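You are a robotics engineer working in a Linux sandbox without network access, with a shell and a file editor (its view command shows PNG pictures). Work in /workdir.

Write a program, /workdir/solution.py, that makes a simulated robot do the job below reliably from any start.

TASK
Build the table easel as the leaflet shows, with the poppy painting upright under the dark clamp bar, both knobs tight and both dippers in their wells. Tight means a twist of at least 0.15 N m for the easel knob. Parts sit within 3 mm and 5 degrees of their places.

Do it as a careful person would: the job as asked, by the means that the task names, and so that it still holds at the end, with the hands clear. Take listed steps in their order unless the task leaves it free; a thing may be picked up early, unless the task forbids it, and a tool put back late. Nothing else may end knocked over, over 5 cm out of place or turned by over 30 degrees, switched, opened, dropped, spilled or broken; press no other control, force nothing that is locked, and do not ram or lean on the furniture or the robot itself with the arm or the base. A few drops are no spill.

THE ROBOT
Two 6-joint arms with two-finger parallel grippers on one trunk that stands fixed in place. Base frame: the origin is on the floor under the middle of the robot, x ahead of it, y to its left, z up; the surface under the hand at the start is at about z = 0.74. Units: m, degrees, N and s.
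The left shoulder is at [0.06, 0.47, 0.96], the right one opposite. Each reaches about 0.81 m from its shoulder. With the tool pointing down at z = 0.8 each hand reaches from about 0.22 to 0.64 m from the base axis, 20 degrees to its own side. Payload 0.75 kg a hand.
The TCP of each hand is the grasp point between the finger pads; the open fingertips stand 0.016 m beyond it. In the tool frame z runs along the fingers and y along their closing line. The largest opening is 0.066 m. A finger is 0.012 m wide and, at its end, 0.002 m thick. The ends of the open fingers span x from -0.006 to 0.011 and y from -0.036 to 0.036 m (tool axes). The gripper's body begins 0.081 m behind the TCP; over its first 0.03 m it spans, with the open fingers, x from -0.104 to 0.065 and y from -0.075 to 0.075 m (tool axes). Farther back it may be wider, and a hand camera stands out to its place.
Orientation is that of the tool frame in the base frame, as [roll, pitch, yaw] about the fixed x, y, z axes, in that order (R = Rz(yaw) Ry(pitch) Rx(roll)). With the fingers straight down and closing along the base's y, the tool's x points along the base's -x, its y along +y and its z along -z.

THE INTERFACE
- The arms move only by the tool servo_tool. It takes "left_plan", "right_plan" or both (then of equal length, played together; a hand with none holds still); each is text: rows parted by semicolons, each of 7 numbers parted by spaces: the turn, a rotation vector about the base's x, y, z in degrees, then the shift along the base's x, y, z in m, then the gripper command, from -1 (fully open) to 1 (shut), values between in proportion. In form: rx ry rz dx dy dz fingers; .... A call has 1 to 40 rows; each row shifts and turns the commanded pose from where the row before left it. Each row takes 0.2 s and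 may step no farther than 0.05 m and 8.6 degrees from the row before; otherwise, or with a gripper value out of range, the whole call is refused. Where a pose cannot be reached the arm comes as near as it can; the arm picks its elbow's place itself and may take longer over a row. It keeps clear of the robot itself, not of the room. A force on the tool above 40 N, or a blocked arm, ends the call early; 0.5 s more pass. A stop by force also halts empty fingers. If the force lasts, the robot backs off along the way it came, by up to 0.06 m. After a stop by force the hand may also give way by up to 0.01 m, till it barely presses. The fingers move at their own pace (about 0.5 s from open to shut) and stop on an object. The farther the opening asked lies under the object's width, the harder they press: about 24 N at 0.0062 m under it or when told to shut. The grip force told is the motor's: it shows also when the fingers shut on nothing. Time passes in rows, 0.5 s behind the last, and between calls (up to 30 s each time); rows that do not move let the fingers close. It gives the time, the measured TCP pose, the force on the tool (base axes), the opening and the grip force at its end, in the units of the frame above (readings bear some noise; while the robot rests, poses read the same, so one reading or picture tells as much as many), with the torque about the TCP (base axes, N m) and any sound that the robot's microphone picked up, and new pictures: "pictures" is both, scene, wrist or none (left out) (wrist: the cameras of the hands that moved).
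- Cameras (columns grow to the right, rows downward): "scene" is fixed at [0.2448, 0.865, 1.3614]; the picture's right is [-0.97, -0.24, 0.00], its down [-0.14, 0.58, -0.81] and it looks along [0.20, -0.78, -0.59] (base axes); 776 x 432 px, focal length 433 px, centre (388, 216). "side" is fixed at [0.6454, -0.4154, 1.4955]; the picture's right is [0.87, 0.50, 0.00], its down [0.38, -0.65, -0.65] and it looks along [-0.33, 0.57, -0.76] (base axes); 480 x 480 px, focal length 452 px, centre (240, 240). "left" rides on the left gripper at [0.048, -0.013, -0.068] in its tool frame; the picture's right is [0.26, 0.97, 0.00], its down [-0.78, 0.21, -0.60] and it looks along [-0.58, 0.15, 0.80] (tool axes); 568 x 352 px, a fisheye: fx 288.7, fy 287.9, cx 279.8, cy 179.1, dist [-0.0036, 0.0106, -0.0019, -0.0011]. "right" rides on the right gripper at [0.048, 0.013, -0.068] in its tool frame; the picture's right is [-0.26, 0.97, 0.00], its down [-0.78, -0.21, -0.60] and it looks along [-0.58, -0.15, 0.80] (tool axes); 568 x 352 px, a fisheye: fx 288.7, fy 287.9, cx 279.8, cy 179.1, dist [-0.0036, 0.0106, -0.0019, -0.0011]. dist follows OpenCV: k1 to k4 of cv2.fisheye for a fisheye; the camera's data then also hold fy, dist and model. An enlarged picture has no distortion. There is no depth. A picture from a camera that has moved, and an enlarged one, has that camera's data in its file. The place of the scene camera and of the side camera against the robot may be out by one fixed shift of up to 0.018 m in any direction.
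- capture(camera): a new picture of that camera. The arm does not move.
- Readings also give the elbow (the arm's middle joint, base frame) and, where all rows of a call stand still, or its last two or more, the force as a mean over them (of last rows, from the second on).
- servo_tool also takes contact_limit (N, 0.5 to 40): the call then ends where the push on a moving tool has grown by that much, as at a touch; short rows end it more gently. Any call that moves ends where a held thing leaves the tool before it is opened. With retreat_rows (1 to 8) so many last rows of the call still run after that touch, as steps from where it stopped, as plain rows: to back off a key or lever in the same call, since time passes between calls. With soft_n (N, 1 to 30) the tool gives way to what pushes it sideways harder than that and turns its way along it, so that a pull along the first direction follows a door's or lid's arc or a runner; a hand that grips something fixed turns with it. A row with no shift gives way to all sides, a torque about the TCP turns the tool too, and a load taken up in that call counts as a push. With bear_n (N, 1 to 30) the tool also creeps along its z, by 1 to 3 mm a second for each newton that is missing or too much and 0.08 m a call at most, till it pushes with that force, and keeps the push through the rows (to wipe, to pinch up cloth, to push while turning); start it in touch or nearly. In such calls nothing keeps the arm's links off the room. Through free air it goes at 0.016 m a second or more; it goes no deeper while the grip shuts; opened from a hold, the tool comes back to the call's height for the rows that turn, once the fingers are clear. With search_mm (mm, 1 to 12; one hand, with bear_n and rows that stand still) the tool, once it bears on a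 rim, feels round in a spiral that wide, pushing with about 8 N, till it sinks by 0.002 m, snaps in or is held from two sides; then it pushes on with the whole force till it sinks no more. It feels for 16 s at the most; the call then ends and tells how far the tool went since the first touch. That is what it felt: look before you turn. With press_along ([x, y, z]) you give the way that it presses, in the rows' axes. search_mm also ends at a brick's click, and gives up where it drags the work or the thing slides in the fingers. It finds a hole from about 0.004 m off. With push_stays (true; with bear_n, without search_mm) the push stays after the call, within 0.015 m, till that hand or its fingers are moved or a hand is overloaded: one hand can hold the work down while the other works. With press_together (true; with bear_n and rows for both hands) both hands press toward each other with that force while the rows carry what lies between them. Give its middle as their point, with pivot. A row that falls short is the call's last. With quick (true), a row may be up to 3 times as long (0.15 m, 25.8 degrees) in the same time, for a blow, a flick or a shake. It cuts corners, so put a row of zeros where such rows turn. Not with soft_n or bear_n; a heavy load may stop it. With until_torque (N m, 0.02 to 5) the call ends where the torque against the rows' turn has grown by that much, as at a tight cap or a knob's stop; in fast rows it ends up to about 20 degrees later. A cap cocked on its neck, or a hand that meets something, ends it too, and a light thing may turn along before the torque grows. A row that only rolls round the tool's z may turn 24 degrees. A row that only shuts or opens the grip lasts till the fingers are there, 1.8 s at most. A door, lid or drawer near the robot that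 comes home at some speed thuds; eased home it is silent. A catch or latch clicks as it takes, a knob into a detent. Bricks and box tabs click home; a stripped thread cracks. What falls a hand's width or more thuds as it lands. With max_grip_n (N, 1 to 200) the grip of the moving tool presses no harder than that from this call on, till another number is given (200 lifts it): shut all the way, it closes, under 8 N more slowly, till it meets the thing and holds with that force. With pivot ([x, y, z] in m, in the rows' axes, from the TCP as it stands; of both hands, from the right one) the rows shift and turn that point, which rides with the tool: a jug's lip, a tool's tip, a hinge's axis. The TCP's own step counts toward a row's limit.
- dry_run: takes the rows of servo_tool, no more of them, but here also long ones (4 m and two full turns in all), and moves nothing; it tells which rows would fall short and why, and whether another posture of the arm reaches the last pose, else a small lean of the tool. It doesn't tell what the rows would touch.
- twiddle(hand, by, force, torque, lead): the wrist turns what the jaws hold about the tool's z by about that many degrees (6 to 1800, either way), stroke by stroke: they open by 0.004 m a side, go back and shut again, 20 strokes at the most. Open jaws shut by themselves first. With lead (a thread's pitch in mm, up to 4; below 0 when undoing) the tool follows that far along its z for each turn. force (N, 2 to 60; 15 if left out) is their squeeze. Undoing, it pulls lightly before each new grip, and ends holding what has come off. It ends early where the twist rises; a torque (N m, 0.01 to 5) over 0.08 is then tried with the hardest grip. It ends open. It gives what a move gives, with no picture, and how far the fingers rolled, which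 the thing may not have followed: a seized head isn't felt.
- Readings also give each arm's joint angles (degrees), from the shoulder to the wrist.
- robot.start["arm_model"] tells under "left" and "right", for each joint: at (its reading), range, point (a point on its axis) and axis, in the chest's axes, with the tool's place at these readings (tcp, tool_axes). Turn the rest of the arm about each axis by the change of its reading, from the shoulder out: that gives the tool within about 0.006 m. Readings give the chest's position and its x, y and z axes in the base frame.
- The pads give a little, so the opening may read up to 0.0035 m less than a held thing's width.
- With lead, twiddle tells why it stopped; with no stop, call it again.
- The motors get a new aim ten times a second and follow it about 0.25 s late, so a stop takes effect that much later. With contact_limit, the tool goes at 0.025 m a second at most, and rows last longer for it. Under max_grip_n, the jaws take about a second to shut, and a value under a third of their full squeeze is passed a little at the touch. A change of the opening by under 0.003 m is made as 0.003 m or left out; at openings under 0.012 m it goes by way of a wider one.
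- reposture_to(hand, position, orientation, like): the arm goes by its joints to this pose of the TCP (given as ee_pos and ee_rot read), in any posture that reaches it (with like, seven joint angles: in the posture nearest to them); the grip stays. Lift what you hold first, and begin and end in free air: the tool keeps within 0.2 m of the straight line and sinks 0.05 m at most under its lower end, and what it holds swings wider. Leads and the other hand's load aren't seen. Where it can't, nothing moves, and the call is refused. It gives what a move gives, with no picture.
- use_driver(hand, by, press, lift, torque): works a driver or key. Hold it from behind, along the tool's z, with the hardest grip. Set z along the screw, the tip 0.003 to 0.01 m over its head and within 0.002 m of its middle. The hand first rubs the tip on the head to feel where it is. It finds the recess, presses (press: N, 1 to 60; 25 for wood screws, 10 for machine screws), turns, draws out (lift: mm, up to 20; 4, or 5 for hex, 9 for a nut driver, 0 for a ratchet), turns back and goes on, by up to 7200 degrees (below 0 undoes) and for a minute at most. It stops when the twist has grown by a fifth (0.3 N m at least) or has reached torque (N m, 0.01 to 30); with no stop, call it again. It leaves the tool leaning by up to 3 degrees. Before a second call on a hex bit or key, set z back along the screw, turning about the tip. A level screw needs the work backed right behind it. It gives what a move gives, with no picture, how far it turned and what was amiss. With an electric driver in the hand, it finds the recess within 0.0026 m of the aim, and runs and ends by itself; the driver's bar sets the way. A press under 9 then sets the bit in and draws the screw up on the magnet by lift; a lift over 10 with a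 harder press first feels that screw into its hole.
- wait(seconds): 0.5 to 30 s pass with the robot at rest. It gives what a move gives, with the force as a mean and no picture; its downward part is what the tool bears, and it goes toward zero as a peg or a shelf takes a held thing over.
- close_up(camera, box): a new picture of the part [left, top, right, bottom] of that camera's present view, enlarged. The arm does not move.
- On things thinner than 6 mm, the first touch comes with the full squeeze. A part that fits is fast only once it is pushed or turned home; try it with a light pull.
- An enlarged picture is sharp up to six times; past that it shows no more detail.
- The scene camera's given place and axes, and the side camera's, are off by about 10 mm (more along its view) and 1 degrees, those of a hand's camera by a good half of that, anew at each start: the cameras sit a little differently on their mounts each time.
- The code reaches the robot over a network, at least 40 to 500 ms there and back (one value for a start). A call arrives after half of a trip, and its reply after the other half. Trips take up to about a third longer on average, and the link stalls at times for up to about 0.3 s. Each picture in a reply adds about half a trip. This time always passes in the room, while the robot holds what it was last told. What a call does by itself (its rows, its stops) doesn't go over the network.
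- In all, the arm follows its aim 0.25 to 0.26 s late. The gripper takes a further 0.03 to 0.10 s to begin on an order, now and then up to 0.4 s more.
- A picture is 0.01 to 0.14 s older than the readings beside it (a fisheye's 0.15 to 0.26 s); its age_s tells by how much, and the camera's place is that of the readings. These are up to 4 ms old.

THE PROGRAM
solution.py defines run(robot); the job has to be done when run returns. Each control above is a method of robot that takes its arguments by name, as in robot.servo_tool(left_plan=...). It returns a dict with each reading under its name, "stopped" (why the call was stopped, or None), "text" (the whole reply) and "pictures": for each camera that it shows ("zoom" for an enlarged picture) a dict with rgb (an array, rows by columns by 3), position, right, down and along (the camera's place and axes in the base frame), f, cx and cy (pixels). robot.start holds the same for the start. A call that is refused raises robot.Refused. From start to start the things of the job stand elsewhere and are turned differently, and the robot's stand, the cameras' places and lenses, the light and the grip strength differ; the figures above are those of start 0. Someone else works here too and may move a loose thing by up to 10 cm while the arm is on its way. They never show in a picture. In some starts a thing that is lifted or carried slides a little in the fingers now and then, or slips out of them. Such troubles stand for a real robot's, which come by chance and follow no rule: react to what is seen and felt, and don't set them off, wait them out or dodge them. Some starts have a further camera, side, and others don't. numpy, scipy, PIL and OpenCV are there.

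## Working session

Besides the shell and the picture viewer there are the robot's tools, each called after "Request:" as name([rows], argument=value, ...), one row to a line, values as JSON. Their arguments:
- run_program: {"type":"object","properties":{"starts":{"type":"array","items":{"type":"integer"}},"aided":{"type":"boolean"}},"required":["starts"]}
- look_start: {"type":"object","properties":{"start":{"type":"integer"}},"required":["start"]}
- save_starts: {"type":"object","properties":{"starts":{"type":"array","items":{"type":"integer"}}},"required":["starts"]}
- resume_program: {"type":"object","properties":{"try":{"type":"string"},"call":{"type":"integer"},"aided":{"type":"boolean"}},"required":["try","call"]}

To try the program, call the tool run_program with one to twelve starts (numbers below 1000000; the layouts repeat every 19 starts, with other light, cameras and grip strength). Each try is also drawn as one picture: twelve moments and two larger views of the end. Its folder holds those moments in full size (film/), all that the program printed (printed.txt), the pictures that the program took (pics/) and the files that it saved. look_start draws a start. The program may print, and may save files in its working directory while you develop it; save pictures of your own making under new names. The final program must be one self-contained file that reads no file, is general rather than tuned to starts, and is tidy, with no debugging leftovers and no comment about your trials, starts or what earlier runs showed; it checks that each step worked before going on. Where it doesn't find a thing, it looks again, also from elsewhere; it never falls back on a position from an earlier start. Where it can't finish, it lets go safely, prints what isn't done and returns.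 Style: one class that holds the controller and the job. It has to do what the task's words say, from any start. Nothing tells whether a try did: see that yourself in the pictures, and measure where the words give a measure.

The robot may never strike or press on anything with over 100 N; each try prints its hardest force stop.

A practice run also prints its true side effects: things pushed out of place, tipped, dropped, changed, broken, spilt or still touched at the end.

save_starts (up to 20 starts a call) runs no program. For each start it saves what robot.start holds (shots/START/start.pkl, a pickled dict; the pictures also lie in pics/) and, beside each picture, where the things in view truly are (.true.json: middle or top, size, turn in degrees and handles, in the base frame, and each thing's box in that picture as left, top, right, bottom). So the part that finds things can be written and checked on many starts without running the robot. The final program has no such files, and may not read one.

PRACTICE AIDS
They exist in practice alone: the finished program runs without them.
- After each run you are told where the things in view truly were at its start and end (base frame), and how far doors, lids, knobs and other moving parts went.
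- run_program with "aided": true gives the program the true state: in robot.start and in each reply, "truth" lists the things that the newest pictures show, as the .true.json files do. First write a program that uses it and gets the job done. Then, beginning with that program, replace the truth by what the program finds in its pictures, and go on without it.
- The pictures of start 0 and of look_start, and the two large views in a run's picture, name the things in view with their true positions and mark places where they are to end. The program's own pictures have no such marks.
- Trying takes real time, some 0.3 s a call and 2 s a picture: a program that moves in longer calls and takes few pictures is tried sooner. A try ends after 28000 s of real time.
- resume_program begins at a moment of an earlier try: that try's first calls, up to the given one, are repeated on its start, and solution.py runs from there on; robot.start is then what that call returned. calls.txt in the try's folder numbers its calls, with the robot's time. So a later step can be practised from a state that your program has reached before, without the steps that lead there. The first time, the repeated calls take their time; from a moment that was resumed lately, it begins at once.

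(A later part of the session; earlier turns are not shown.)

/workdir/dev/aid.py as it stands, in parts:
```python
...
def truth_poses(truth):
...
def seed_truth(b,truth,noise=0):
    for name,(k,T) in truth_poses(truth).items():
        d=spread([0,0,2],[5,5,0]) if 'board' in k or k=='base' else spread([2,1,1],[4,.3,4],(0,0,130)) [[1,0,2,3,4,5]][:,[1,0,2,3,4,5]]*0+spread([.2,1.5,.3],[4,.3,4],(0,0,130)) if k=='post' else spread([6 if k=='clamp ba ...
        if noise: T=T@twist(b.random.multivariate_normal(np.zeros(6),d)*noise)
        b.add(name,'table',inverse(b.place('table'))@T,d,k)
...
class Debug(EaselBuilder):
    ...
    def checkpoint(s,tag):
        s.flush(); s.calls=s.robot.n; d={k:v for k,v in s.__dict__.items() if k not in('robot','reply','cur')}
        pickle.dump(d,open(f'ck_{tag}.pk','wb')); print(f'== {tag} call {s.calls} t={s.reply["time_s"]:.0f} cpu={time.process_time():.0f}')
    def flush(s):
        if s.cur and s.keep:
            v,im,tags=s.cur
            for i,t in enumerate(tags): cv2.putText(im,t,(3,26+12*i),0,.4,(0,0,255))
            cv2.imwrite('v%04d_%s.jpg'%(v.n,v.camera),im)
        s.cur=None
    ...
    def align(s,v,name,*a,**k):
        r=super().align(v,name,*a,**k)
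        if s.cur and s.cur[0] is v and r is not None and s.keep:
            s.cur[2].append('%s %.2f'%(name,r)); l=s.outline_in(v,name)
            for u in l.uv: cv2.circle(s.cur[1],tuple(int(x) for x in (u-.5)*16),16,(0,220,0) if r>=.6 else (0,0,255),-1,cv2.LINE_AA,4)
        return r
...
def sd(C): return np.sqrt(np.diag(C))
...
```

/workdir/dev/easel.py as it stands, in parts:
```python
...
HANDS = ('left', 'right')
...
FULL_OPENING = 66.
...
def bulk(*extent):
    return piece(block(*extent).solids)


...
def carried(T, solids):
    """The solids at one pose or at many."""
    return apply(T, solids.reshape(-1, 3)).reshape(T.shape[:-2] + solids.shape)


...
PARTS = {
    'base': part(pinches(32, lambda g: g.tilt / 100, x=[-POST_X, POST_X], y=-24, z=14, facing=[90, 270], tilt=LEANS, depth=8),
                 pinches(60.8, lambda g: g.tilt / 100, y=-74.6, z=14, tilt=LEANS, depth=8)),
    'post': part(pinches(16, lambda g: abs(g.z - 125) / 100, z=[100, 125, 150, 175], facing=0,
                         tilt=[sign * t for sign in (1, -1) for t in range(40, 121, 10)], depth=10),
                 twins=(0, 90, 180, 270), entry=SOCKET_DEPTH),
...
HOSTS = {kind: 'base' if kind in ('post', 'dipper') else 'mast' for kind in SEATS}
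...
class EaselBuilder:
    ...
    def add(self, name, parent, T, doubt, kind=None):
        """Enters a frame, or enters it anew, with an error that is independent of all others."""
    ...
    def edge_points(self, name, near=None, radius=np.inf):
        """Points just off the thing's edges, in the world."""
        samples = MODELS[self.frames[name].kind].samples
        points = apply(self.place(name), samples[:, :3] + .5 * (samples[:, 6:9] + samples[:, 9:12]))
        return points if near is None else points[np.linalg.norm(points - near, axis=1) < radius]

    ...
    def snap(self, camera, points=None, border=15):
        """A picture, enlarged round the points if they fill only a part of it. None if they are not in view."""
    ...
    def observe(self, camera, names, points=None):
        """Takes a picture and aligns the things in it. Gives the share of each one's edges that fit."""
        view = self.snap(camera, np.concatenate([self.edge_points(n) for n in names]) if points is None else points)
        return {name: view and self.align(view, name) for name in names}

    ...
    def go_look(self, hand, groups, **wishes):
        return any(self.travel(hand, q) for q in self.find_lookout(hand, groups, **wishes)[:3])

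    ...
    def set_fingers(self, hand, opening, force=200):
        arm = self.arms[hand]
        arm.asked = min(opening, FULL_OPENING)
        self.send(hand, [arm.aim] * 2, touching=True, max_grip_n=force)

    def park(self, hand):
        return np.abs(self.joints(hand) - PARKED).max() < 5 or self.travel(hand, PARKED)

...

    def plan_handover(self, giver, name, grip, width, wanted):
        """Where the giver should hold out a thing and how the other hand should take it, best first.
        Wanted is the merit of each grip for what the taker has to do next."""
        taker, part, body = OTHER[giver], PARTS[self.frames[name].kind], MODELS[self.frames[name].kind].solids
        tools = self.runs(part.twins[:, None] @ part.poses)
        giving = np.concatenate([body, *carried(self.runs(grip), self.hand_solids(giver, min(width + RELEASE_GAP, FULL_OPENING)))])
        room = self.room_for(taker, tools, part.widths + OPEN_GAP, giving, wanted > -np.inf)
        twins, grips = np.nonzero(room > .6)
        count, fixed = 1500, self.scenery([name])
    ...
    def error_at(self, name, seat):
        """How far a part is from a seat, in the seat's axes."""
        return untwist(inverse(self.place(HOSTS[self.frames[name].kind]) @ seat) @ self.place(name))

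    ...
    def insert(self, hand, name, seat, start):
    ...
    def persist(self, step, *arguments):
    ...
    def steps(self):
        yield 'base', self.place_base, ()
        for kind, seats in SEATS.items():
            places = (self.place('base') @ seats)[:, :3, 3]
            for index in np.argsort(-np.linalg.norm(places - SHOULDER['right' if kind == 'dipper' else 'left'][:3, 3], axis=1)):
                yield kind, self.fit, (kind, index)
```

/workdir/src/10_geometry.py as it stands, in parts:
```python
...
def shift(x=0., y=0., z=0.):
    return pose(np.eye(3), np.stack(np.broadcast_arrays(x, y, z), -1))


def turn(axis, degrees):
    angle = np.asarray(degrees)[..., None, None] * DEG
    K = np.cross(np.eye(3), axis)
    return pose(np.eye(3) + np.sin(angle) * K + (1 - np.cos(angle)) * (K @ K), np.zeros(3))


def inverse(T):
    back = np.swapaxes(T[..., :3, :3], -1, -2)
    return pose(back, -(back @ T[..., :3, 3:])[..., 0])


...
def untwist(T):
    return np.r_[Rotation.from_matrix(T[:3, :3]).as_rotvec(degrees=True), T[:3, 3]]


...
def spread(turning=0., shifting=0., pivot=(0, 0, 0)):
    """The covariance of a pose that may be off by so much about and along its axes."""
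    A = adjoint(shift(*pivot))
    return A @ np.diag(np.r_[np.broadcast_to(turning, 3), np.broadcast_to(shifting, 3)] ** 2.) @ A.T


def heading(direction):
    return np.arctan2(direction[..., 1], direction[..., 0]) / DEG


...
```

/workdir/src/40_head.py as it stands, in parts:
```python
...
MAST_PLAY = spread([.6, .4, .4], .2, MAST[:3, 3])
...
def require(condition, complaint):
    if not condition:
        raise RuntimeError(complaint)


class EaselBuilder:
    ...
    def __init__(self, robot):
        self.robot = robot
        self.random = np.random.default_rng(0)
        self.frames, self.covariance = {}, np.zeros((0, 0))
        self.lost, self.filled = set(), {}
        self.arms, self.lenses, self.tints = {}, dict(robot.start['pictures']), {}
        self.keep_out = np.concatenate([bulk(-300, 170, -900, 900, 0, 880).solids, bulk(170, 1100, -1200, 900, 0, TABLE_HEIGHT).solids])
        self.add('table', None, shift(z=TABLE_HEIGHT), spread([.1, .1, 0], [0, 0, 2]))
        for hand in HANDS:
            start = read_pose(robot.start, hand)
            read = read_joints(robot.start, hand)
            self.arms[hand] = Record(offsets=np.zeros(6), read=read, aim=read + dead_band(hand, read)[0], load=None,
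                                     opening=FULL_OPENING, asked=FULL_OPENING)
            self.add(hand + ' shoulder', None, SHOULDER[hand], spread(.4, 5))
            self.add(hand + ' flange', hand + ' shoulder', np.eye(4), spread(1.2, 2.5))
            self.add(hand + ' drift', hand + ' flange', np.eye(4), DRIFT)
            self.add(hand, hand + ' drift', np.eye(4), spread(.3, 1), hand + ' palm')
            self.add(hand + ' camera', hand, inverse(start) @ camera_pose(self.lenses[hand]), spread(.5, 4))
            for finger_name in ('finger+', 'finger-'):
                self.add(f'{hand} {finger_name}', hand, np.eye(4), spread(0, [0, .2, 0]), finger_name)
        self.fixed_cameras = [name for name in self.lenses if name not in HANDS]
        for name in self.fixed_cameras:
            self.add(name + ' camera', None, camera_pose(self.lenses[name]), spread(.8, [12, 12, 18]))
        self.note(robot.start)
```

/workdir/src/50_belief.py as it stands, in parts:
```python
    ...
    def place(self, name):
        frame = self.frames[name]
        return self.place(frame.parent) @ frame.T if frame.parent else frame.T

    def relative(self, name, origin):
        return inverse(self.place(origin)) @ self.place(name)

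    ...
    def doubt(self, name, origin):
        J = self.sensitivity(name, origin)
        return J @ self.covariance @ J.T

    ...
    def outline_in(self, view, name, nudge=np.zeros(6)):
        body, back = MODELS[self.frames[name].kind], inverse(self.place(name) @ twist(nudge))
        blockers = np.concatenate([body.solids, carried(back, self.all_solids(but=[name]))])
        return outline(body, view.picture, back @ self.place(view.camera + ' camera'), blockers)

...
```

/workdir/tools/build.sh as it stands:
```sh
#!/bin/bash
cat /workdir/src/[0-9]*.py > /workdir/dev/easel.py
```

```bash
cd /workdir; cat dev/aid.py dev/lay.py dev/site1.py dev/exp.py; cat solution.py; cat tools/montage.py
```

```text
import pickle,sys,time,os,glob
os.environ.setdefault('OMP_NUM_THREADS','1'); os.environ.setdefault('OPENBLAS_NUM_THREADS','1')
from easel import *
np.set_printoptions(suppress=True,precision=2,linewidth=200)
cv2.setNumThreads(1)
def load(f): return pickle.load(open(f,'rb'))
def truth_poses(truth):
    out={};n={}
    for t in truth:
        m=t['name']
        if 'centre' not in t or 'size' not in t: continue
        c=np.array(t['centre'])*1000; fl=lambda z,*o: shift(c[0],c[1],z)@turn(Z,t.get('yaw',0))@shift(*o)
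        if 'base' in m: k,T='base',fl(740)
        elif 'board' in m: k,T=('right board' if t['size'][2]>.03 else 'left board'),fl(740)
        elif 'post' in m: k,T='post',fl(c[2])@turn(X,-90)@shift(z=-130)
        elif 'head' in m: k,T='head rail',fl(c[2]-7)
        elif 'ledge' in m: k,T='ledge',fl(c[2]-11,0,7,0)
        elif 'clamp' in m: k,T='clamp bar',fl(c[2])@turn(X,-t['tilt'])@shift(0,4,-6.3)
        elif 'knob' in m: k,T='knob',fl(c[2]-9)
        elif 'dipper' in m: k,T='dipper',fl(c[2]-20)
        elif 'poppy' in m: k,T='painting',fl(c[2]-75)
        else: continue
        n[k]=n.get(k,0)+1
        out[k+(' %d'%n[k] if k in('post','knob','dipper') else '')]=(k,T)
    return out
def seed_truth(b,truth,noise=0):
    for name,(k,T) in truth_poses(truth).items():
        d=spread([0,0,2],[5,5,0]) if 'board' in k or k=='base' else spread([2,1,1],[4,.3,4],(0,0,130)) [[1,0,2,3,4,5]][:,[1,0,2,3,4,5]]*0+spread([.2,1.5,.3],[4,.3,4],(0,0,130)) if k=='post' else spread([6 if k=='clamp bar' else .5,.3,2],[4,4,.4+2*(k=='clamp bar')])
        if noise: T=T@twist(b.random.multivariate_normal(np.zeros(6),d)*noise)
        b.add(name,'table',inverse(b.place('table'))@T,d,k)
def draw(b,v,names,scale=1.):
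    im=cv2.resize(cv2.cvtColor(v.picture['rgb'],cv2.COLOR_RGB2BGR),None,fx=scale,fy=scale,interpolation=cv2.INTER_CUBIC)
    for n in names:
        l=b.outline_in(v,n)
        if not len(l.uv): continue
        off,st=edges_across(v.tones,l,4); hit=(st*np.exp(-.5*(off/np.maximum(.25*l.scale,.8)[:,None])**2)).max(1)>.2
        for u,h in zip(l.uv,hit): cv2.circle(im,tuple(int(x) for x in (u*scale-.5)*16),20,(0,220,0) if h else (0,0,255),-1,cv2.LINE_AA,4)
    return im
sys.path.insert(0,'/workdir/tools')
from montage import montage
COL=[(255,0,0),(0,160,0),(0,0,255),(200,0,200),(0,160,200),(0,0,0)]
def plot(series,xl,yl,w=250,h=220,title='',gx=1,gy=.5,lines=False):
    im=np.full((h,w,3),255,np.uint8); f=lambda x,y:(int((x-xl[0])/(xl[1]-xl[0])*w),int(h-(y-yl[0])/(yl[1]-yl[0])*h))
    for x in np.arange(np.ceil(xl[0]/gx),xl[1]/gx)*gx: cv2.line(im,f(x,yl[0]),f(x,yl[1]),(220,)*3 if x else (150,)*3)
    for y in np.arange(np.ceil(yl[0]/gy),yl[1]/gy)*gy: cv2.line(im,f(xl[0],y),f(xl[1],y),(220,)*3 if y else (150,)*3)
    for k,(xs,ys) in enumerate(series):
        p=[f(x,y) for x,y in zip(xs,ys)]
        for a in p: cv2.circle(im,a,2,COL[k%6],-1)
        if lines and p: cv2.polylines(im,[np.array(p)],False,COL[k%6])
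    cv2.putText(im,title,(3,12),0,.4,(0,0,0)); cv2.rectangle(im,(0,0),(w-1,h-1),(0,0,0)); return im
class Counter:
    def __init__(s,robot,n=0): s.r=robot; s.n=n; s.start=robot.start; s.Refused=robot.Refused
    def __getattr__(s,k):
        f=getattr(s.r,k)
        def g(**kw):
            r=f(**kw); s.n+=1
            if r.get('stopped') or 'as far as' in r['text']: print('  !! call',s.n,k,r.get('stopped'),[l for l in r['text'].split('\n') if ':' not in l[:22] or 'as far as' in l])
            return r
        return g
class Debug(EaselBuilder):
    keep=True
    def __init__(s,robot,ckpt=None):
        if ckpt:
            s.__dict__.update(load(ckpt)); s.robot=Counter(robot,s.calls); s.note(robot.start)
        else: super().__init__(Counter(robot))
        s.cur=None
    def checkpoint(s,tag):
        s.flush(); s.calls=s.robot.n; d={k:v for k,v in s.__dict__.items() if k not in('robot','reply','cur')}
        pickle.dump(d,open(f'ck_{tag}.pk','wb')); print(f'== {tag} call {s.calls} t={s.reply["time_s"]:.0f} cpu={time.process_time():.0f}')
    def flush(s):
        if s.cur and s.keep:
            v,im,tags=s.cur
            for i,t in enumerate(tags): cv2.putText(im,t,(3,26+12*i),0,.4,(0,0,255))
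            cv2.imwrite('v%04d_%s.jpg'%(v.n,v.camera),im)
        s.cur=None
    def view(s,camera,picture):
        s.flush(); v=super().view(camera,picture); v.n=s.robot.n; s.cur=(v,cv2.cvtColor(picture['rgb'],cv2.COLOR_RGB2BGR),[]); return v
    def align(s,v,name,*a,**k):
        r=super().align(v,name,*a,**k)
        if s.cur and s.cur[0] is v and r is not None and s.keep:
            s.cur[2].append('%s %.2f'%(name,r)); l=s.outline_in(v,name)
            for u in l.uv: cv2.circle(s.cur[1],tuple(int(x) for x in (u-.5)*16),16,(0,220,0) if r>=.6 else (0,0,255),-1,cv2.LINE_AA,4)
        return r
    def truth(s,*words):
        r=s.robot.capture(camera='scene')
        for t in r.get('truth',[]):
            if any(w in t['name'] for w in words): print('   truth',{k:v for k,v in t.items() if k!='size'})
def sd(C): return np.sqrt(np.diag(C))
def offline(ck):
    b=Debug.__new__(Debug); b.__dict__.update(load(ck)); b.cur=None; b.keep=False; return b
import json,pickle
from aid import *
def truth(i):
    T={}
    for c in ['scene','side','left','right']:
        try:
            for t in json.load(open(f'/workdir/shots/{i}/pics/000_{c}.true.json'))['things']: T[(t['name'],tuple(t['centre']))]=t
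        except FileNotFoundError: pass
    L=list(T.values())
    if not any('board' in t['name'] and t['size'][2]<.03 for t in L):
        h=[t for t in L if 'head' in t['name']][0]; c=np.array(h['centre'])+turn(Z,h['yaw'])[:3,:3]@[0,.02,0]
        L.append(dict(name='easel parts board',centre=[c[0],c[1],.752],size=[.24,.32,.025],yaw=h['yaw']-90))
    return L
if __name__=='__main__':
    for i in range(19):
        P=truth_poses(truth(i)); g=lambda n:'%4.0f %4.0f %4.0f'%(*P[n][1][:2,3],heading(P[n][1][:3,0])) if n in P else '     -        '
        k=lambda n:'%3.0f,%4.0f'%tuple(P[n][1][:2,3]) if n in P else '   -    '
        print('%2d'%i,'|'.join(g(n) for n in('left board','right board','base','painting')),k('knob 1'),k('knob 2'),'side' if 'side' in load(f'/workdir/shots/{i}/start.pkl')['pictures'] else '')
from lay import *
class Fake:
    def __init__(s,i): s.start=load(f'/workdir/shots/{i}/start.pkl')
def make(i):
    b=EaselBuilder(Fake(i)); L=truth(i); seed_truth(b,L); P=truth_poses(L)
    if 'right board' not in P: b.add('right board','table',inverse(b.place('table'))@P['painting'][1]@shift(0,-135,-9),spread(1,1),'right board')
    for k in (1,2):
        if 'dipper %d'%k not in P: b.add('dipper %d'%k,'table',b.frames['right board'].T@shift(45*(2*k-3),-115,9),spread(1,1),'dipper')
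        if 'post %d'%k not in P: b.add('post %d'%k,'table',b.frames['left board'].T@shift(-140+50*k,-130,33)@turn(X,-90),spread(1,1),'post')
    B=b.place('right board'); b.keep_out=np.r_[b.keep_out,carried(B,np.array(bulk(145,400,0,290,0,63).solids)),carried(B@shift(0,180)@turn(X,-25),np.array(bulk(-700,300,0,50,0,290).solids))]
    return b
if __name__=='__main__':
  for i in map(int,sys.argv[1:]):
    b=make(i); t=time.time()
    L,R=b.place('left board'),b.place('right board'); front=min(apply(L,[[120,-160,0]])[0,0],apply(R,[[-120,-160,0]])[0,0]); mid=(L[1,3]+R[1,3])/2
    dx,dy,yaw=grid([-30,20],np.arange(-45,46,15),np.arange(0,360,15))
    S=shift(0,mid+dy,740)@turn(Z,yaw); foot=apply(S,rectangle(-91,91,-105,105,0))[...,0].min(1); S=shift(front+dx-foot)@S
    fixed=np.concatenate([b.solids(n) for n in b.frames if b.frames[n].kind and b.frames[n].parent=='table' and n!='base'])
    S=S[clearance(carried(S,MODELS['base'].solids),fixed)>8]
    tot,notes=b.rate_sites(S); k=np.argmax(tot); out=''
    for kind,puts,takes in notes:
        d=lambda h:max(np.minimum(puts[h][k],tk[h]+.3).max() for tk in takes); h=max(HANDS,key=d)
        if d(h)>-5:
            out+=' %s:%s%.1f'%(kind[:2],h[0],d(h))
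            if kind=='knob': out+='(%d)'%LEANS[np.argmax(puts[h][k])]
        else: out+=' %s:[put %s take %s]'%(kind[:2].upper(),''.join(h[0] for h in HANDS if puts[h][k].max()>-5),''.join(h[0] for h in HANDS if takes[0][h].max()>-5))
        if kind=='knob' and min(max(tk[h].max() for h in HANDS) for tk in takes)<-5: out+='!notake'
    print(i,len(S),'%.0fs'%(time.time()-t),'front %.0f mid %.0f site %.0f %.0f %.0f'%(front,mid,*S[k,:2,3],heading(S[k,:3,0])),'%.1f'%tot[k],out,flush=True)
from aid import *
f=lambda d:[x and round(float(x),1) for x in d.values()]
def take(b,name,p,board):
    h=p.hand
    b.set_fingers(h,p.width+16)
    print('pre',b.travel(h,b.postures(h,b.place(name)@p.grip@shift(z=-55))[0]),f(b.observe(h,[name,board],b.edge_points(name))))
    b.glide(h,b.place(name)@p.grip@shift(z=-25)); b.settle(h,h,b.place(name)@p.grip@shift(z=-18),[1,1,1,2,1.5,4])
    n=b.robot.n; print('at',b.settle(h,h,b.place(name)@p.grip,[.7,.7,.7,1.5,1,1.5]),b.robot.n-n,f(b.observe(h,[name])),untwist(b.relative(name,h)@p.grip))
    print('close',b.close_on(h,name,p.grip,p.width),b.arms[h].opening,b.reply[h+'_grasp_force'])
    b.glide(h,shift(z=50)@b.place(h))
    b.loosen(name,b.play_in_hand(name,[1,4,1],0))
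    print('lifted',f(b.observe(h,[name])),untwist(b.relative(name,h)@p.grip))
def fit(b,name,board,refs,zs,rise=20,seat_i=0,looks=2,tol=[.8,.8,.5,1.2,1.2,3]):
    kind=b.frames[name].kind; part=PARTS[kind]
    p=b.choose_grip(name,b.place('base')@SEATS[kind][seat_i]@part.twins,part.entry+rise); h=p.hand; o=OTHER[h]
    seat=inverse(b.place('base'))@p.seat
    print(name,h,p.merit,p.room,p.grip[:3,3],p.grip[:3,2])
    take(b,name,p,board)
    at=lambda z:b.place('base')@seat@shift(z=z)
    print(b.travel(h,b.postures(h,at(part.entry+rise-2)@b.relative(h,name))[0]),b.joints(h))
    b.loosen(name,b.play_in_hand(name,[1,3,1],0))
    print('own',f(b.observe(h,[name]+refs)),untwist(b.relative(name,h)@p.grip))
    for k in range(looks):
        tip=at(part.entry)[:3,3]; ray=None if k==0 else unit(np.cross(Z,np.cross(b.place(o+' camera')[:3,2],Z)))
        G=[b.edge_points(name)]+[b.edge_points(r,tip,120) for r in refs]
        print('look',b.go_look(o,G,across=ray),f(b.observe(o,refs+[name],np.concatenate(G))),untwist(b.relative(name,h)@p.grip),sd(b.doubt(name,refs[0])))
    b.checkpoint('hover_'+name.replace(' ',''))
    n=b.robot.n; print(b.settle(h,name,at(part.entry+5),tol),b.robot.n-n,untwist(inverse(at(0))@b.place(name)))
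    for z in zs:
        b.glide(h,at(z)@b.relative(h,name),4,touching=True); print(z,untwist(inverse(at(0))@b.place(name)),b.reply[h+'_force'])
    b.loosen(name,b.play_in_hand(name,[1,3,1],1)); print('  own',f(b.observe(h,[name])),untwist(b.relative(name,h)@p.grip))
    b.glide(h,b.place(h),touching=True)
    b.let_go(h,'base'); b.glide(h,b.place(h)@shift(z=-55))
    print(f(b.observe(h,refs+[name])),untwist(inverse(at(0))@b.place(name))); b.truth(name.split()[0],'base')
    b.park(o); b.park(h); b.checkpoint(name.replace(' ',''))
def arc(b,h,seat,grip,opening=38):
    phi=np.arange(-180,540,5.); tools=seat@turn(Z,phi)@grip
    q,m=b.postures(h,np.array([shift(0,0,0)@tools,seat@shift(z=22)@turn(Z,phi)@grip])); ok=m.min(0)>5
    others=b.obstacles(HANDS+tuple(n for hand in HANDS for n in b.own_frames(hand))+('knob 1','knob 2'))
    ok[ok]=clearance(carried(tools[ok],b.hand_solids(h,opening)),others,12.)>2
    ok[1:]&=np.abs(np.diff(q[0],axis=0)).max(1)<15
    best=(0,0);n=0
    for i,o in enumerate(ok):
        n=n+1 if o else 0
        if n>best[0]: best=(n,i)
    return phi[best[1]]-5*(best[0]-1),phi[best[1]]
def tk(b,cam='scene'):
    r=b.robot.capture(camera=cam)
    return [(t['name'][6:],t['centre'],t['yaw'],t['tilt'],{k:v for k,v in t.items() if k not in('name','centre','yaw','tilt','size','box','foot_top_z')}) for t in r['truth'] if ('knob' in t['name'] and t['centre'][2]>.9) or 'base' in t['name']]
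import sys; sys.path.insert(0,'/workdir/dev')
from exp import *
def run(robot):
    b=Debug(robot,'/workdir/runs/021_start11/ck_on.pk')
    h,o,name='left','right','knob 2'
    seat=lambda:b.place('head rail')@shift(SX,0,14)
    SX=75 if (b.place('head rail')@shift(75))[1,3]>100 else -75
    at=lambda z,phi:seat()@shift(z=z)@turn(Z,phi)
    lo,hi=-55,160; G=b.relative(h,name); total=0; z=6.45
    T=lambda:round(float(b.reply[h+'_ft_torque']@-b.place(h)[:3,2]),3)
    mid=52.5
    def E():
        e=inverse(at(0,0))@b.place(h)@inverse(G); a=heading(e[:3,0]); a=mid+wrap(a-mid); return np.r_[untwist(turn(Z,-a)@e)[:2],a,e[:3,3]]
    def back(top):
        b.set_fingers(h,38)
        b.follow(h,b.postures(h,np.r_[b.place(h)[None],at(z,np.linspace(E()[2],top,28)[1:])@G])[0])
        b.settle(h,name,at(z,top),[1,1,3,1,1,1.5]); b.set_fingers(h,0)
    def go(a,c,pace,**k):
        phi=np.linspace(a,c,int(abs(a-c)/pace)+2)
        return b.follow(h,b.postures(h,at(z-.5,phi)@G)[0],touching=True,**k)
    go(mid,lo,7); total+=mid-E()[2]; print(total,E(),T(),tk(b))
    while total<2000:
        back(hi); e=E()[2]; go(hi,max(lo,hi-(2010-total)),7); total+=e-E()[2]; z=max(6.45-total/360,0); print(round(total),E(),T(),b.arms[h].opening,tk(b)[1][1:3])
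    back(hi); b.checkpoint('near'); a=hi; e=E()[2]; n=0; out=[]
    while n<12:
        if a<lo: total+=e-E()[2]; z=max(6.45-total/360,0); back(hi); a=hi; e=E()[2]
        st=8 if n==0 else 4
        ok=go(a,a-st,4); a-=st; n+=T()>.14 or n>0
        if n: print(round(total+e-E()[2]),E(),T(),b.arms[h].opening,[t[1:3] for t in tk(b)])
        else: out.append((round(total+e-E()[2]),T(),tk(b)[1][2]) if T()>.09 else T())
        if not ok or total>2700: break
    print(out)
import sys, cv2, numpy as np
def montage(files, out, cols=3, scale=1.0, labels=None):
    ims=[cv2.imread(f) if isinstance(f,str) else f for f in files]
    ims=[cv2.resize(i,None,fx=scale,fy=scale,interpolation=cv2.INTER_AREA if scale<1 else cv2.INTER_CUBIC) for i in ims]
    h=max(i.shape[0] for i in ims); w=max(i.shape[1] for i in ims)
    rows=(len(ims)+cols-1)//cols
    M=np.zeros((rows*h,cols*w,3),np.uint8)
    for k,i in enumerate(ims):
        r,c=divmod(k,cols)
        M[r*h:r*h+i.shape[0],c*w:c*w+i.shape[1]]=i
        t=labels[k] if labels else (files[k].split('/')[-1][:-4] if isinstance(files[k],str) else str(k))
        cv2.putText(M,t,(c*w+4,r*h+14),cv2.FONT_HERSHEY_SIMPLEX,0.45,(0,255,255),1)
    cv2.imwrite(out,M)
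if __name__=='__main__':
    montage(sys.argv[4:],sys.argv[1],int(sys.argv[2]),float(sys.argv[3]))
```

View /workdir/start0/pics/000_scene.png

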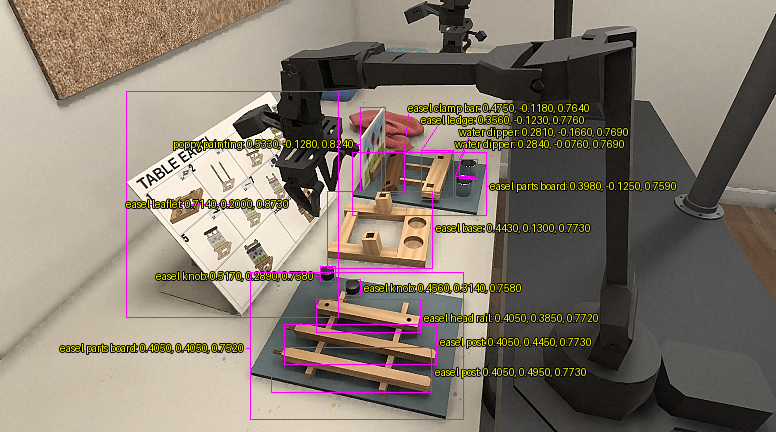

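View /workdir/start0/pics/000_side.png

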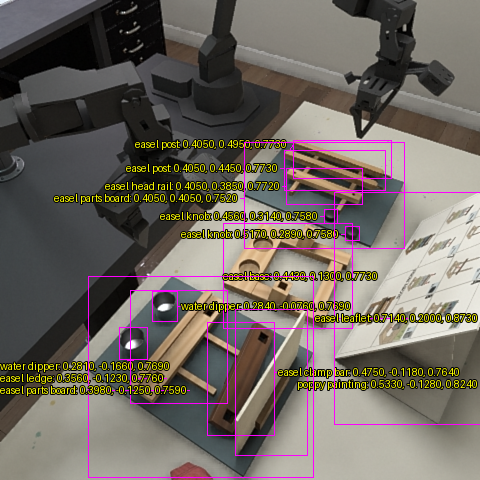

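```bash
cd /workdir; python - <<'E'
import re
p='src/40_head.py'; s=open(p).read()
s=s.replace("self.lost, self.filled = set(), {}","self.lost = set()")
s=s.replace("opening=FULL_OPENING, asked=FULL_OPENING)","width=0., opening=FULL_OPENING, asked=FULL_OPENING)")
open(p,'w').write(s)
E
cat > dev/aided.py <<'E'
from aid import *
import traceback
def full_truth(L):
    L=list(L)
    if not any('board' in t['name'] and t['size'][2]<.03 for t in L):
        h=[t for t in L if 'head' in t['name']][0]; c=np.array(h['centre'])+turn(Z,h['yaw'])[:3,:3]@[0,.02,0]
        L.append(dict(name='easel parts board',centre=[c[0],c[1],.752],size=[.24,.32,.025],yaw=h['yaw']-90))
    return L
class Aided(Debug):
    def say(s,*a): print('[%d]'%s.robot.n,*a,flush=True)
    def truths(s):
        T={}
        for c in s.fixed_cameras+list(HANDS):
            for t in s.robot.capture(camera=c).get('truth',[]):
                if 'centre' in t: T[(t['name'],tuple(np.round(t['centre'],2)))]=t
        return list(T.values())
    def survey(b):
        for h in HANDS:
            for o in (66,40,20):
                b.set_fingers(h,o); b.observe(h,[h+' finger+',h+' finger-'])
        seed_truth(b,full_truth(b.robot.start['truth']))
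        for h in HANDS: b.park(h)
        seed_truth(b,full_truth(b.truths()))
        b.add('mast','base',np.eye(4),MAST_PLAY)
        B=b.place('right board'); b.keep_out=np.r_[b.keep_out,carried(B,np.array(bulk(145,400,0,290,0,63).solids)),carried(B@shift(0,180)@turn(X,-25),np.array(bulk(-700,300,0,50,0,290).solids))]
        things=[n for n,f in b.frames.items() if f.parent=='table']
        b.say(things)
        for h in HANDS:
            for k in range(6):
                G=[b.edge_points('base')]+([b.edge_points(h+' board')] if k<4 else [])
                if not b.go_look(h,G,distance=(300,400) if k<3 else (220,330),eagerness=1 if k<2 else -.3): continue
                v=b.snap(h)
                for n in sorted(things,key=lambda n:-len(b.outline_in(v,n).uv)): b.align(v,n)
            b.park(h)
    def find_lost(s):
        for name in sorted(s.lost):
            for h in HANDS: s.park(h)
            kind=s.frames[name].kind; P=[T for k,T in truth_poses(s.truths()).values() if k==kind]
            others=[s.place(n)[:3,3] for n,f in s.frames.items() if f.kind==kind and n!=name]
            P=[T for T in P if T[2,3]<820 and all(np.linalg.norm(T[:3,3]-o)>25 for o in others)]
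            s.say('lost',name,len(P)); require(P,'not found')
            s.add(name,'table',inverse(s.place('table'))@P[0],spread([2,2,3],[5,5,2])); s.lost.discard(name)
    def pick_up(s,plan):
        p=PARTS[s.frames[plan.name].kind]; s.say('pick',{k:(round(float(v),2) if isinstance(v,float) else str(v)) for k,v in vars(plan).items()},p.poses[plan.grip][:3,3],p.poses[plan.grip][:3,2])
        return super().pick_up(plan)
    def close_on(s,hand,name,grip,width):
        off=untwist(s.relative(name,hand)@grip); super().close_on(hand,name,grip,width); s.grip=grip; s.say('  closed',off,'%.1f'%s.arms[hand].opening)
    def check_load(s,hand,*a):
        r=super().check_load(hand,*a); s.say('  load',r,untwist(s.relative(s.arms[hand].load,hand)@s.grip)); return r
    def hand_over(s,*a): s.say('handover',a[0]); return super().hand_over(*a)
    def set_down(s,hand,place): s.say('set down',place[:3,3],heading(place[:3,0])); return super().set_down(hand,place)
    def inspect(s,hand,name,*a,**k):
        r=super().inspect(hand,name,*a,**k); s.say('  inspect',r,sd(s.doubt(name,HOSTS[s.frames[name].kind]))); return r
    def lower(s,hand,name,seat):
        try: return super().lower(hand,name,seat)
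        finally: s.say('  lowered',s.error_at(name,seat),s.reply[hand+'_force'])
    def check_seated(s,hand,name,seat):
        r=super().check_seated(hand,name,seat); s.say('  seated',r,untwist(inverse(seat)@s.frames[name].T)); return r
    def go(s,first=0,last=99):
        try:
            for i,(what,step,args) in enumerate(s.steps()):
                if first<=i<=last:
                    s.say('STEP',i,what,args); ok=s.persist(step,*args); s.checkpoint('s%d'%i)
                    if not ok: break
        except Exception: traceback.print_exc(file=sys.stdout)
        s.flush()
E
cat > solution.py <<'E'
import sys; sys.path.insert(0,'/workdir/dev')
from aided import *
def run(robot):
    b=Aided(robot); b.survey(); b.checkpoint('surveyed'); b.go()
E
tools/build.sh; cd dev; python -c "import aided"
```

```text
(no output)
```

Request:
run_program(starts=[11], aided=true)

```text
start 11: the program ran to its end; ended at 416 s after 231 calls; force stops 0; side effects: none; picture: runs/023_start11/film.png
truly, at the start (base frame, m): easel base middle [0.45, 0.095, 0.773], turned -92.0 degrees; easel post middle [0.389, 0.451, 0.773], turned -85.0 degrees; water dipper middle [0.289, -0.127, 0.769], turned -85.0 degrees; easel post middle [0.394, 0.401, 0.773], turned -85.0 degrees; water dipper middle [0.297, -0.217, 0.769], turned -85.0 degrees; easel ledge middle [0.366, -0.165, 0.776], turned -85.0 degrees; poppy painting middle [0.542, -0.15, 0.824], turned -85.0 degrees; easel clamp bar middle [0.444, -0.159, 0.771], turned -85.0 degrees; easel head rail middle [0.399, 0.342, 0.772], turned 5.0 degrees; easel knob middle [0.41, 0.272, 0.758], turned 39.0 degrees; easel knob middle [0.519, 0.3, 0.758], turned -159.0 degrees; easel parts board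 middle [0.408, -0.162, 0.759], turned -85.0 degrees; easel parts board middle [0.397, 0.361, 0.752], turned -85.0 degrees
truly, at the end (base frame, m): easel base middle [0.379, 0.082, 0.773], turned 0.0 degrees; easel post middle [0.304, 0.112, 0.896], turned -180.0 degrees; water dipper middle [0.289, -0.127, 0.769], turned -85.0 degrees; easel post middle [0.454, 0.112, 0.896], turned -180.0 degrees; water dipper middle [0.297, -0.217, 0.769], turned -85.0 degrees; easel ledge middle [0.366, -0.165, 0.776], turned -85.0 degrees; poppy painting middle [0.542, -0.15, 0.824], turned -85.0 degrees; easel clamp bar middle [0.444, -0.159, 0.771], turned -85.0 degrees; easel head rail middle [0.399, 0.342, 0.772], turned 5.0 degrees; easel knob middle [0.41, 0.272, 0.758], turned 39.0 degrees; easel knob middle [0.519, 0.301, 0.758], turned -159.0 degrees; easel parts board middle [0.408, -0.162, 0.759], turned -85.0 degrees; easel parts board middle [0.397, 0.361, 0.752], turned -85.0 degrees
5 -2.03]
[114]   inspect True [0.25 0.33 1.01 1.02 0.96 0.84]
[117]   inspect True [0.22 0.24 0.74 0.47 0.51 0.74]
[119]   load True [ 0.54  0.36 -0.04  0.12  0.25 -1.96]
[125]   load True [ 0.47  1.6  -0.17 -0.15  0.31 -1.58]
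[130]   load True [ 0.43  3.64 -0.65 -0.45  0.46 -0.93]
[132]   lowered [ 0.18  0.62  0.32 -1.81 -0.8  -0.7 ] [-6.5, 4.5, 8.8]
[139]   inspect True [0.51 0.28 0.54 0.42 0.6  1.23]
[139]   seated True [ 0.22  0.16  0.03 -0.02 -0.06  0.27]
== s1 call 139 t=269 cpu=9
[139] STEP 2 post ('post', np.int64(1))
[139] pick {'name': 'post 1', 'hand': 'left', 'skew': '0', 'twin': '3', 'grip': '20', 'ease': 1.55, 'merit': 2.97} [  3.7   0.  130.6] [-0.87 -0.   -0.5 ]
[151]   closed [-0.24 -0.21 -0.08  0.4  -0.59  0.29] 15.1
[154]   load True [-0.17  0.75 -0.3   0.25  0.18  0.41]
[157]   load True [-0.51  1.77 -0.8  -0.37  0.44  1.66]
[159]   load True [-0.66  2.06 -0.94 -0.35  0.52  1.95]
[162]   inspect True [0.18 1.02 1.09 2.79 0.4  2.3 ]
[165]   inspect True [0.17 0.43 0.65 0.78 0.28 0.77]
[168]   load True [-0.4   1.   -0.57 -1.36  0.64  2.  ]
[174]   lowered [ 0.01 -0.34  0.46  2.38  0.05 40.94] [1.4, -0.7, 0.9]
setback: the post 1 could not be lined up
[178]   load True [-0.28  2.04 -0.72 -1.37  0.65  1.96]
[180]   load True [-0.2   2.43 -0.76 -1.39  0.65  1.89]
[183]   inspect True [0.2  0.49 0.72 1.04 0.48 1.09]
[186]   inspect True [0.15 0.34 0.64 0.56 0.25 0.53]
[189]   load True [-0.75  0.84 -0.71 -1.04  0.59  1.59]
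[197]   load True [-0.61  2.13 -1.06 -1.17  0.67  1.79]
[198]   lowered [ 0.58 -0.15  0.26 -0.23  1.   53.34] [3.4, -3.3, -3.9]
setback: the post 1 caught on its way down
[201]   load True [-0.46  4.03 -1.18 -1.27  0.67  1.74]
[203]   load True [-0.37  4.49 -1.21 -1.37  0.65  1.6 ]
[206]   inspect True [0.2  0.48 0.74 1.26 0.67 1.27]
[209]   inspect True [0.16 0.4  0.65 0.8  0.36 0.84]
[212]   load True [-0.07  2.78 -0.69 -1.64  0.7   1.85]
[217]   load True [-0.04  4.54 -0.78 -1.78  0.72  2.11]
[222]   load True [ 0.02  6.59 -0.84 -1.96  0.72  2.35]
[224]   lowered [-0.27  1.33  0.15 -5.78 -1.41 -0.28] [-4.5, 6.1, 10.1]
[231]   inspect True [0.18 0.54 0.58 0.88 0.38 0.97]
[231]   seated True [-0.11 -0.11 -0.06 -0.02 -0.07 -0.6 ]
== s2 call 231 t=416 cpu=11
[231] STEP 3 ledge ('ledge', np.int64(0))
setback: no grip can bring the ledge to its place
setback: no grip can bring the ledge to its place
setback: no grip can bring the ledge to its place
setback: no grip can bring the ledge to its place
== s3 call 231 t=416 cpu=14
```

```bash
cd /workdir; cat runs/023_start11/printed.txt | cut -c1-220; ls runs/023_start11 | head -80
```

```text
[24] ['base', 'post 1', 'dipper 1', 'post 2', 'dipper 2', 'ledge', 'painting', 'clamp bar', 'head rail', 'knob 1', 'knob 2', 'right board', 'left board']
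== surveyed call 68 t=154 cpu=4
[68] STEP 0 base ()
[68] pick {'merit': 12.96, 'name': 'base', 'hand': 'left', 'twin': '0', 'grip': '19', 'skew': '0', 'site': '57'} [-75. -21.  22.] [-0.  0. -1.]
[78]   closed [-0.04 -0.04  0.17  0.33 -0.24 -1.  ] 31.7
[81]   load True [-0.11 -0.68  0.21  0.86  0.06 -0.66]
[81] set down [377.11  84.66 739.69] 0.0
[84]   load True [-0.28 -0.56  0.19  0.86  0.04 -0.86]
== s0 call 93 t=196 cpu=8
[93] STEP 1 post ('post', np.int64(0))
[93] pick {'name': 'post 2', 'hand': 'left', 'skew': '0', 'twin': '3', 'grip': '21', 'ease': 1.6, 'merit': 3.1} [  4.61   0.   129.87] [-0.94 -0.   -0.34]
[103]   closed [ 0.31  0.08 -0.21  0.79  0.25 -1.07] 15.1
[106]   load True [ 0.37  0.76 -0.3   1.27  0.1  -2.63]
[109]   load True [ 0.22 -0.02 -0.16  1.32  0.12 -2.18]
[111]   load True [ 0.14 -0.13 -0.16  1.35  0.15 -2.03]
[114]   inspect True [0.25 0.33 1.01 1.02 0.96 0.84]
[117]   inspect True [0.22 0.24 0.74 0.47 0.51 0.74]
[119]   load True [ 0.54  0.36 -0.04  0.12  0.25 -1.96]
[125]   load True [ 0.47  1.6  -0.17 -0.15  0.31 -1.58]
[130]   load True [ 0.43  3.64 -0.65 -0.45  0.46 -0.93]
[132]   lowered [ 0.18  0.62  0.32 -1.81 -0.8  -0.7 ] [-6.5, 4.5, 8.8]
[139]   inspect True [0.51 0.28 0.54 0.42 0.6  1.23]
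[139]   seated True [ 0.22  0.16  0.03 -0.02 -0.06  0.27]
== s1 call 139 t=269 cpu=9
[139] STEP 2 post ('post', np.int64(1))
[139] pick {'name': 'post 1', 'hand': 'left', 'skew': '0', 'twin': '3', 'grip': '20', 'ease': 1.55, 'merit': 2.97} [  3.7   0.  130.6] [-0.87 -0.   -0.5 ]
[151]   closed [-0.24 -0.21 -0.08  0.4  -0.59  0.29] 15.1
[154]   load True [-0.17  0.75 -0.3   0.25  0.18  0.41]
[157]   load True [-0.51  1.77 -0.8  -0.37  0.44  1.66]
[159]   load True [-0.66  2.06 -0.94 -0.35  0.52  1.95]
[162]   inspect True [0.18 1.02 1.09 2.79 0.4  2.3 ]
[165]   inspect True [0.17 0.43 0.65 0.78 0.28 0.77]
[168]   load True [-0.4   1.   -0.57 -1.36  0.64  2.  ]
[174]   lowered [ 0.01 -0.34  0.46  2.38  0.05 40.94] [1.4, -0.7, 0.9]
setback: the post 1 could not be lined up
[178]   load True [-0.28  2.04 -0.72 -1.37  0.65  1.96]
[180]   load True [-0.2   2.43 -0.76 -1.39  0.65  1.89]
[183]   inspect True [0.2  0.49 0.72 1.04 0.48 1.09]
[186]   inspect True [0.15 0.34 0.64 0.56 0.25 0.53]
[189]   load True [-0.75  0.84 -0.71 -1.04  0.59  1.59]
[197]   load True [-0.61  2.13 -1.06 -1.17  0.67  1.79]
[198]   lowered [ 0.58 -0.15  0.26 -0.23  1.   53.34] [3.4, -3.3, -3.9]
setback: the post 1 caught on its way down
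[201]   load True [-0.46  4.03 -1.18 -1.27  0.67  1.74]
[203]   load True [-0.37  4.49 -1.21 -1.37  0.65  1.6 ]
[206]   inspect True [0.2  0.48 0.74 1.26 0.67 1.27]
[209]   inspect True [0.16 0.4  0.65 0.8  0.36 0.84]
[212]   load True [-0.07  2.78 -0.69 -1.64  0.7   1.85]
[217]   load True [-0.04  4.54 -0.78 -1.78  0.72  2.11]
[222]   load True [ 0.02  6.59 -0.84 -1.96  0.72  2.35]
[224]   lowered [-0.27  1.33  0.15 -5.78 -1.41 -0.28] [-4.5, 6.1, 10.1]
[231]   inspect True [0.18 0.54 0.58 0.88 0.38 0.97]
[231]   seated True [-0.11 -0.11 -0.06 -0.02 -0.07 -0.6 ]
== s2 call 231 t=416 cpu=11
[231] STEP 3 ledge ('ledge', np.int64(0))
setback: no grip can bring the ledge to its place
setback: no grip can bring the ledge to its place
setback: no grip can bring the ledge to its place
setback: no grip can bring the ledge to its place
== s3 call 231 t=416 cpu=14
calls.txt
ck_s0.pk
ck_s1.pk
ck_s2.pk
ck_s3.pk
ck_surveyed.pk
film
film.png
pics
printed.txt
solution.py
v0003_left.jpg
v0006_left.jpg
v0009_left.jpg
v0012_right.jpg
v0015_right.jpg
v0018_right.jpg
v0027_left.jpg
v0030_left.jpg
v0033_left.jpg
v0037_left.jpg
v0041_left.jpg
v0045_left.jpg
v0049_right.jpg
v0052_right.jpg
v0055_right.jpg
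v0059_right.jpg
v0063_right.jpg
v0067_right.jpg
v0072_left.jpg
v0075_left.jpg
v0081_left.jpg
v0084_left.jpg
v0093_left.jpg
v0097_left.jpg
v0100_left.jpg
v0106_left.jpg
v0109_left.jpg
v0111_left.jpg
v0114_right.jpg
v0117_right.jpg
v0119_left.jpg
v0125_left.jpg
v0130_left.jpg
v0139_right.jpg
v0144_left.jpg
v0147_left.jpg
v0154_left.jpg
v0157_left.jpg
v0159_left.jpg
v0162_right.jpg
v0165_right.jpg
v0168_left.jpg
v0178_left.jpg
v0180_left.jpg
v0183_right.jpg
v0186_right.jpg
v0189_left.jpg
v0197_left.jpg
v0201_left.jpg
v0203_left.jpg
v0206_right.jpg
v0209_right.jpg
v0212_left.jpg
v0217_left.jpg
v0222_left.jpg
v0231_right.jpg
```

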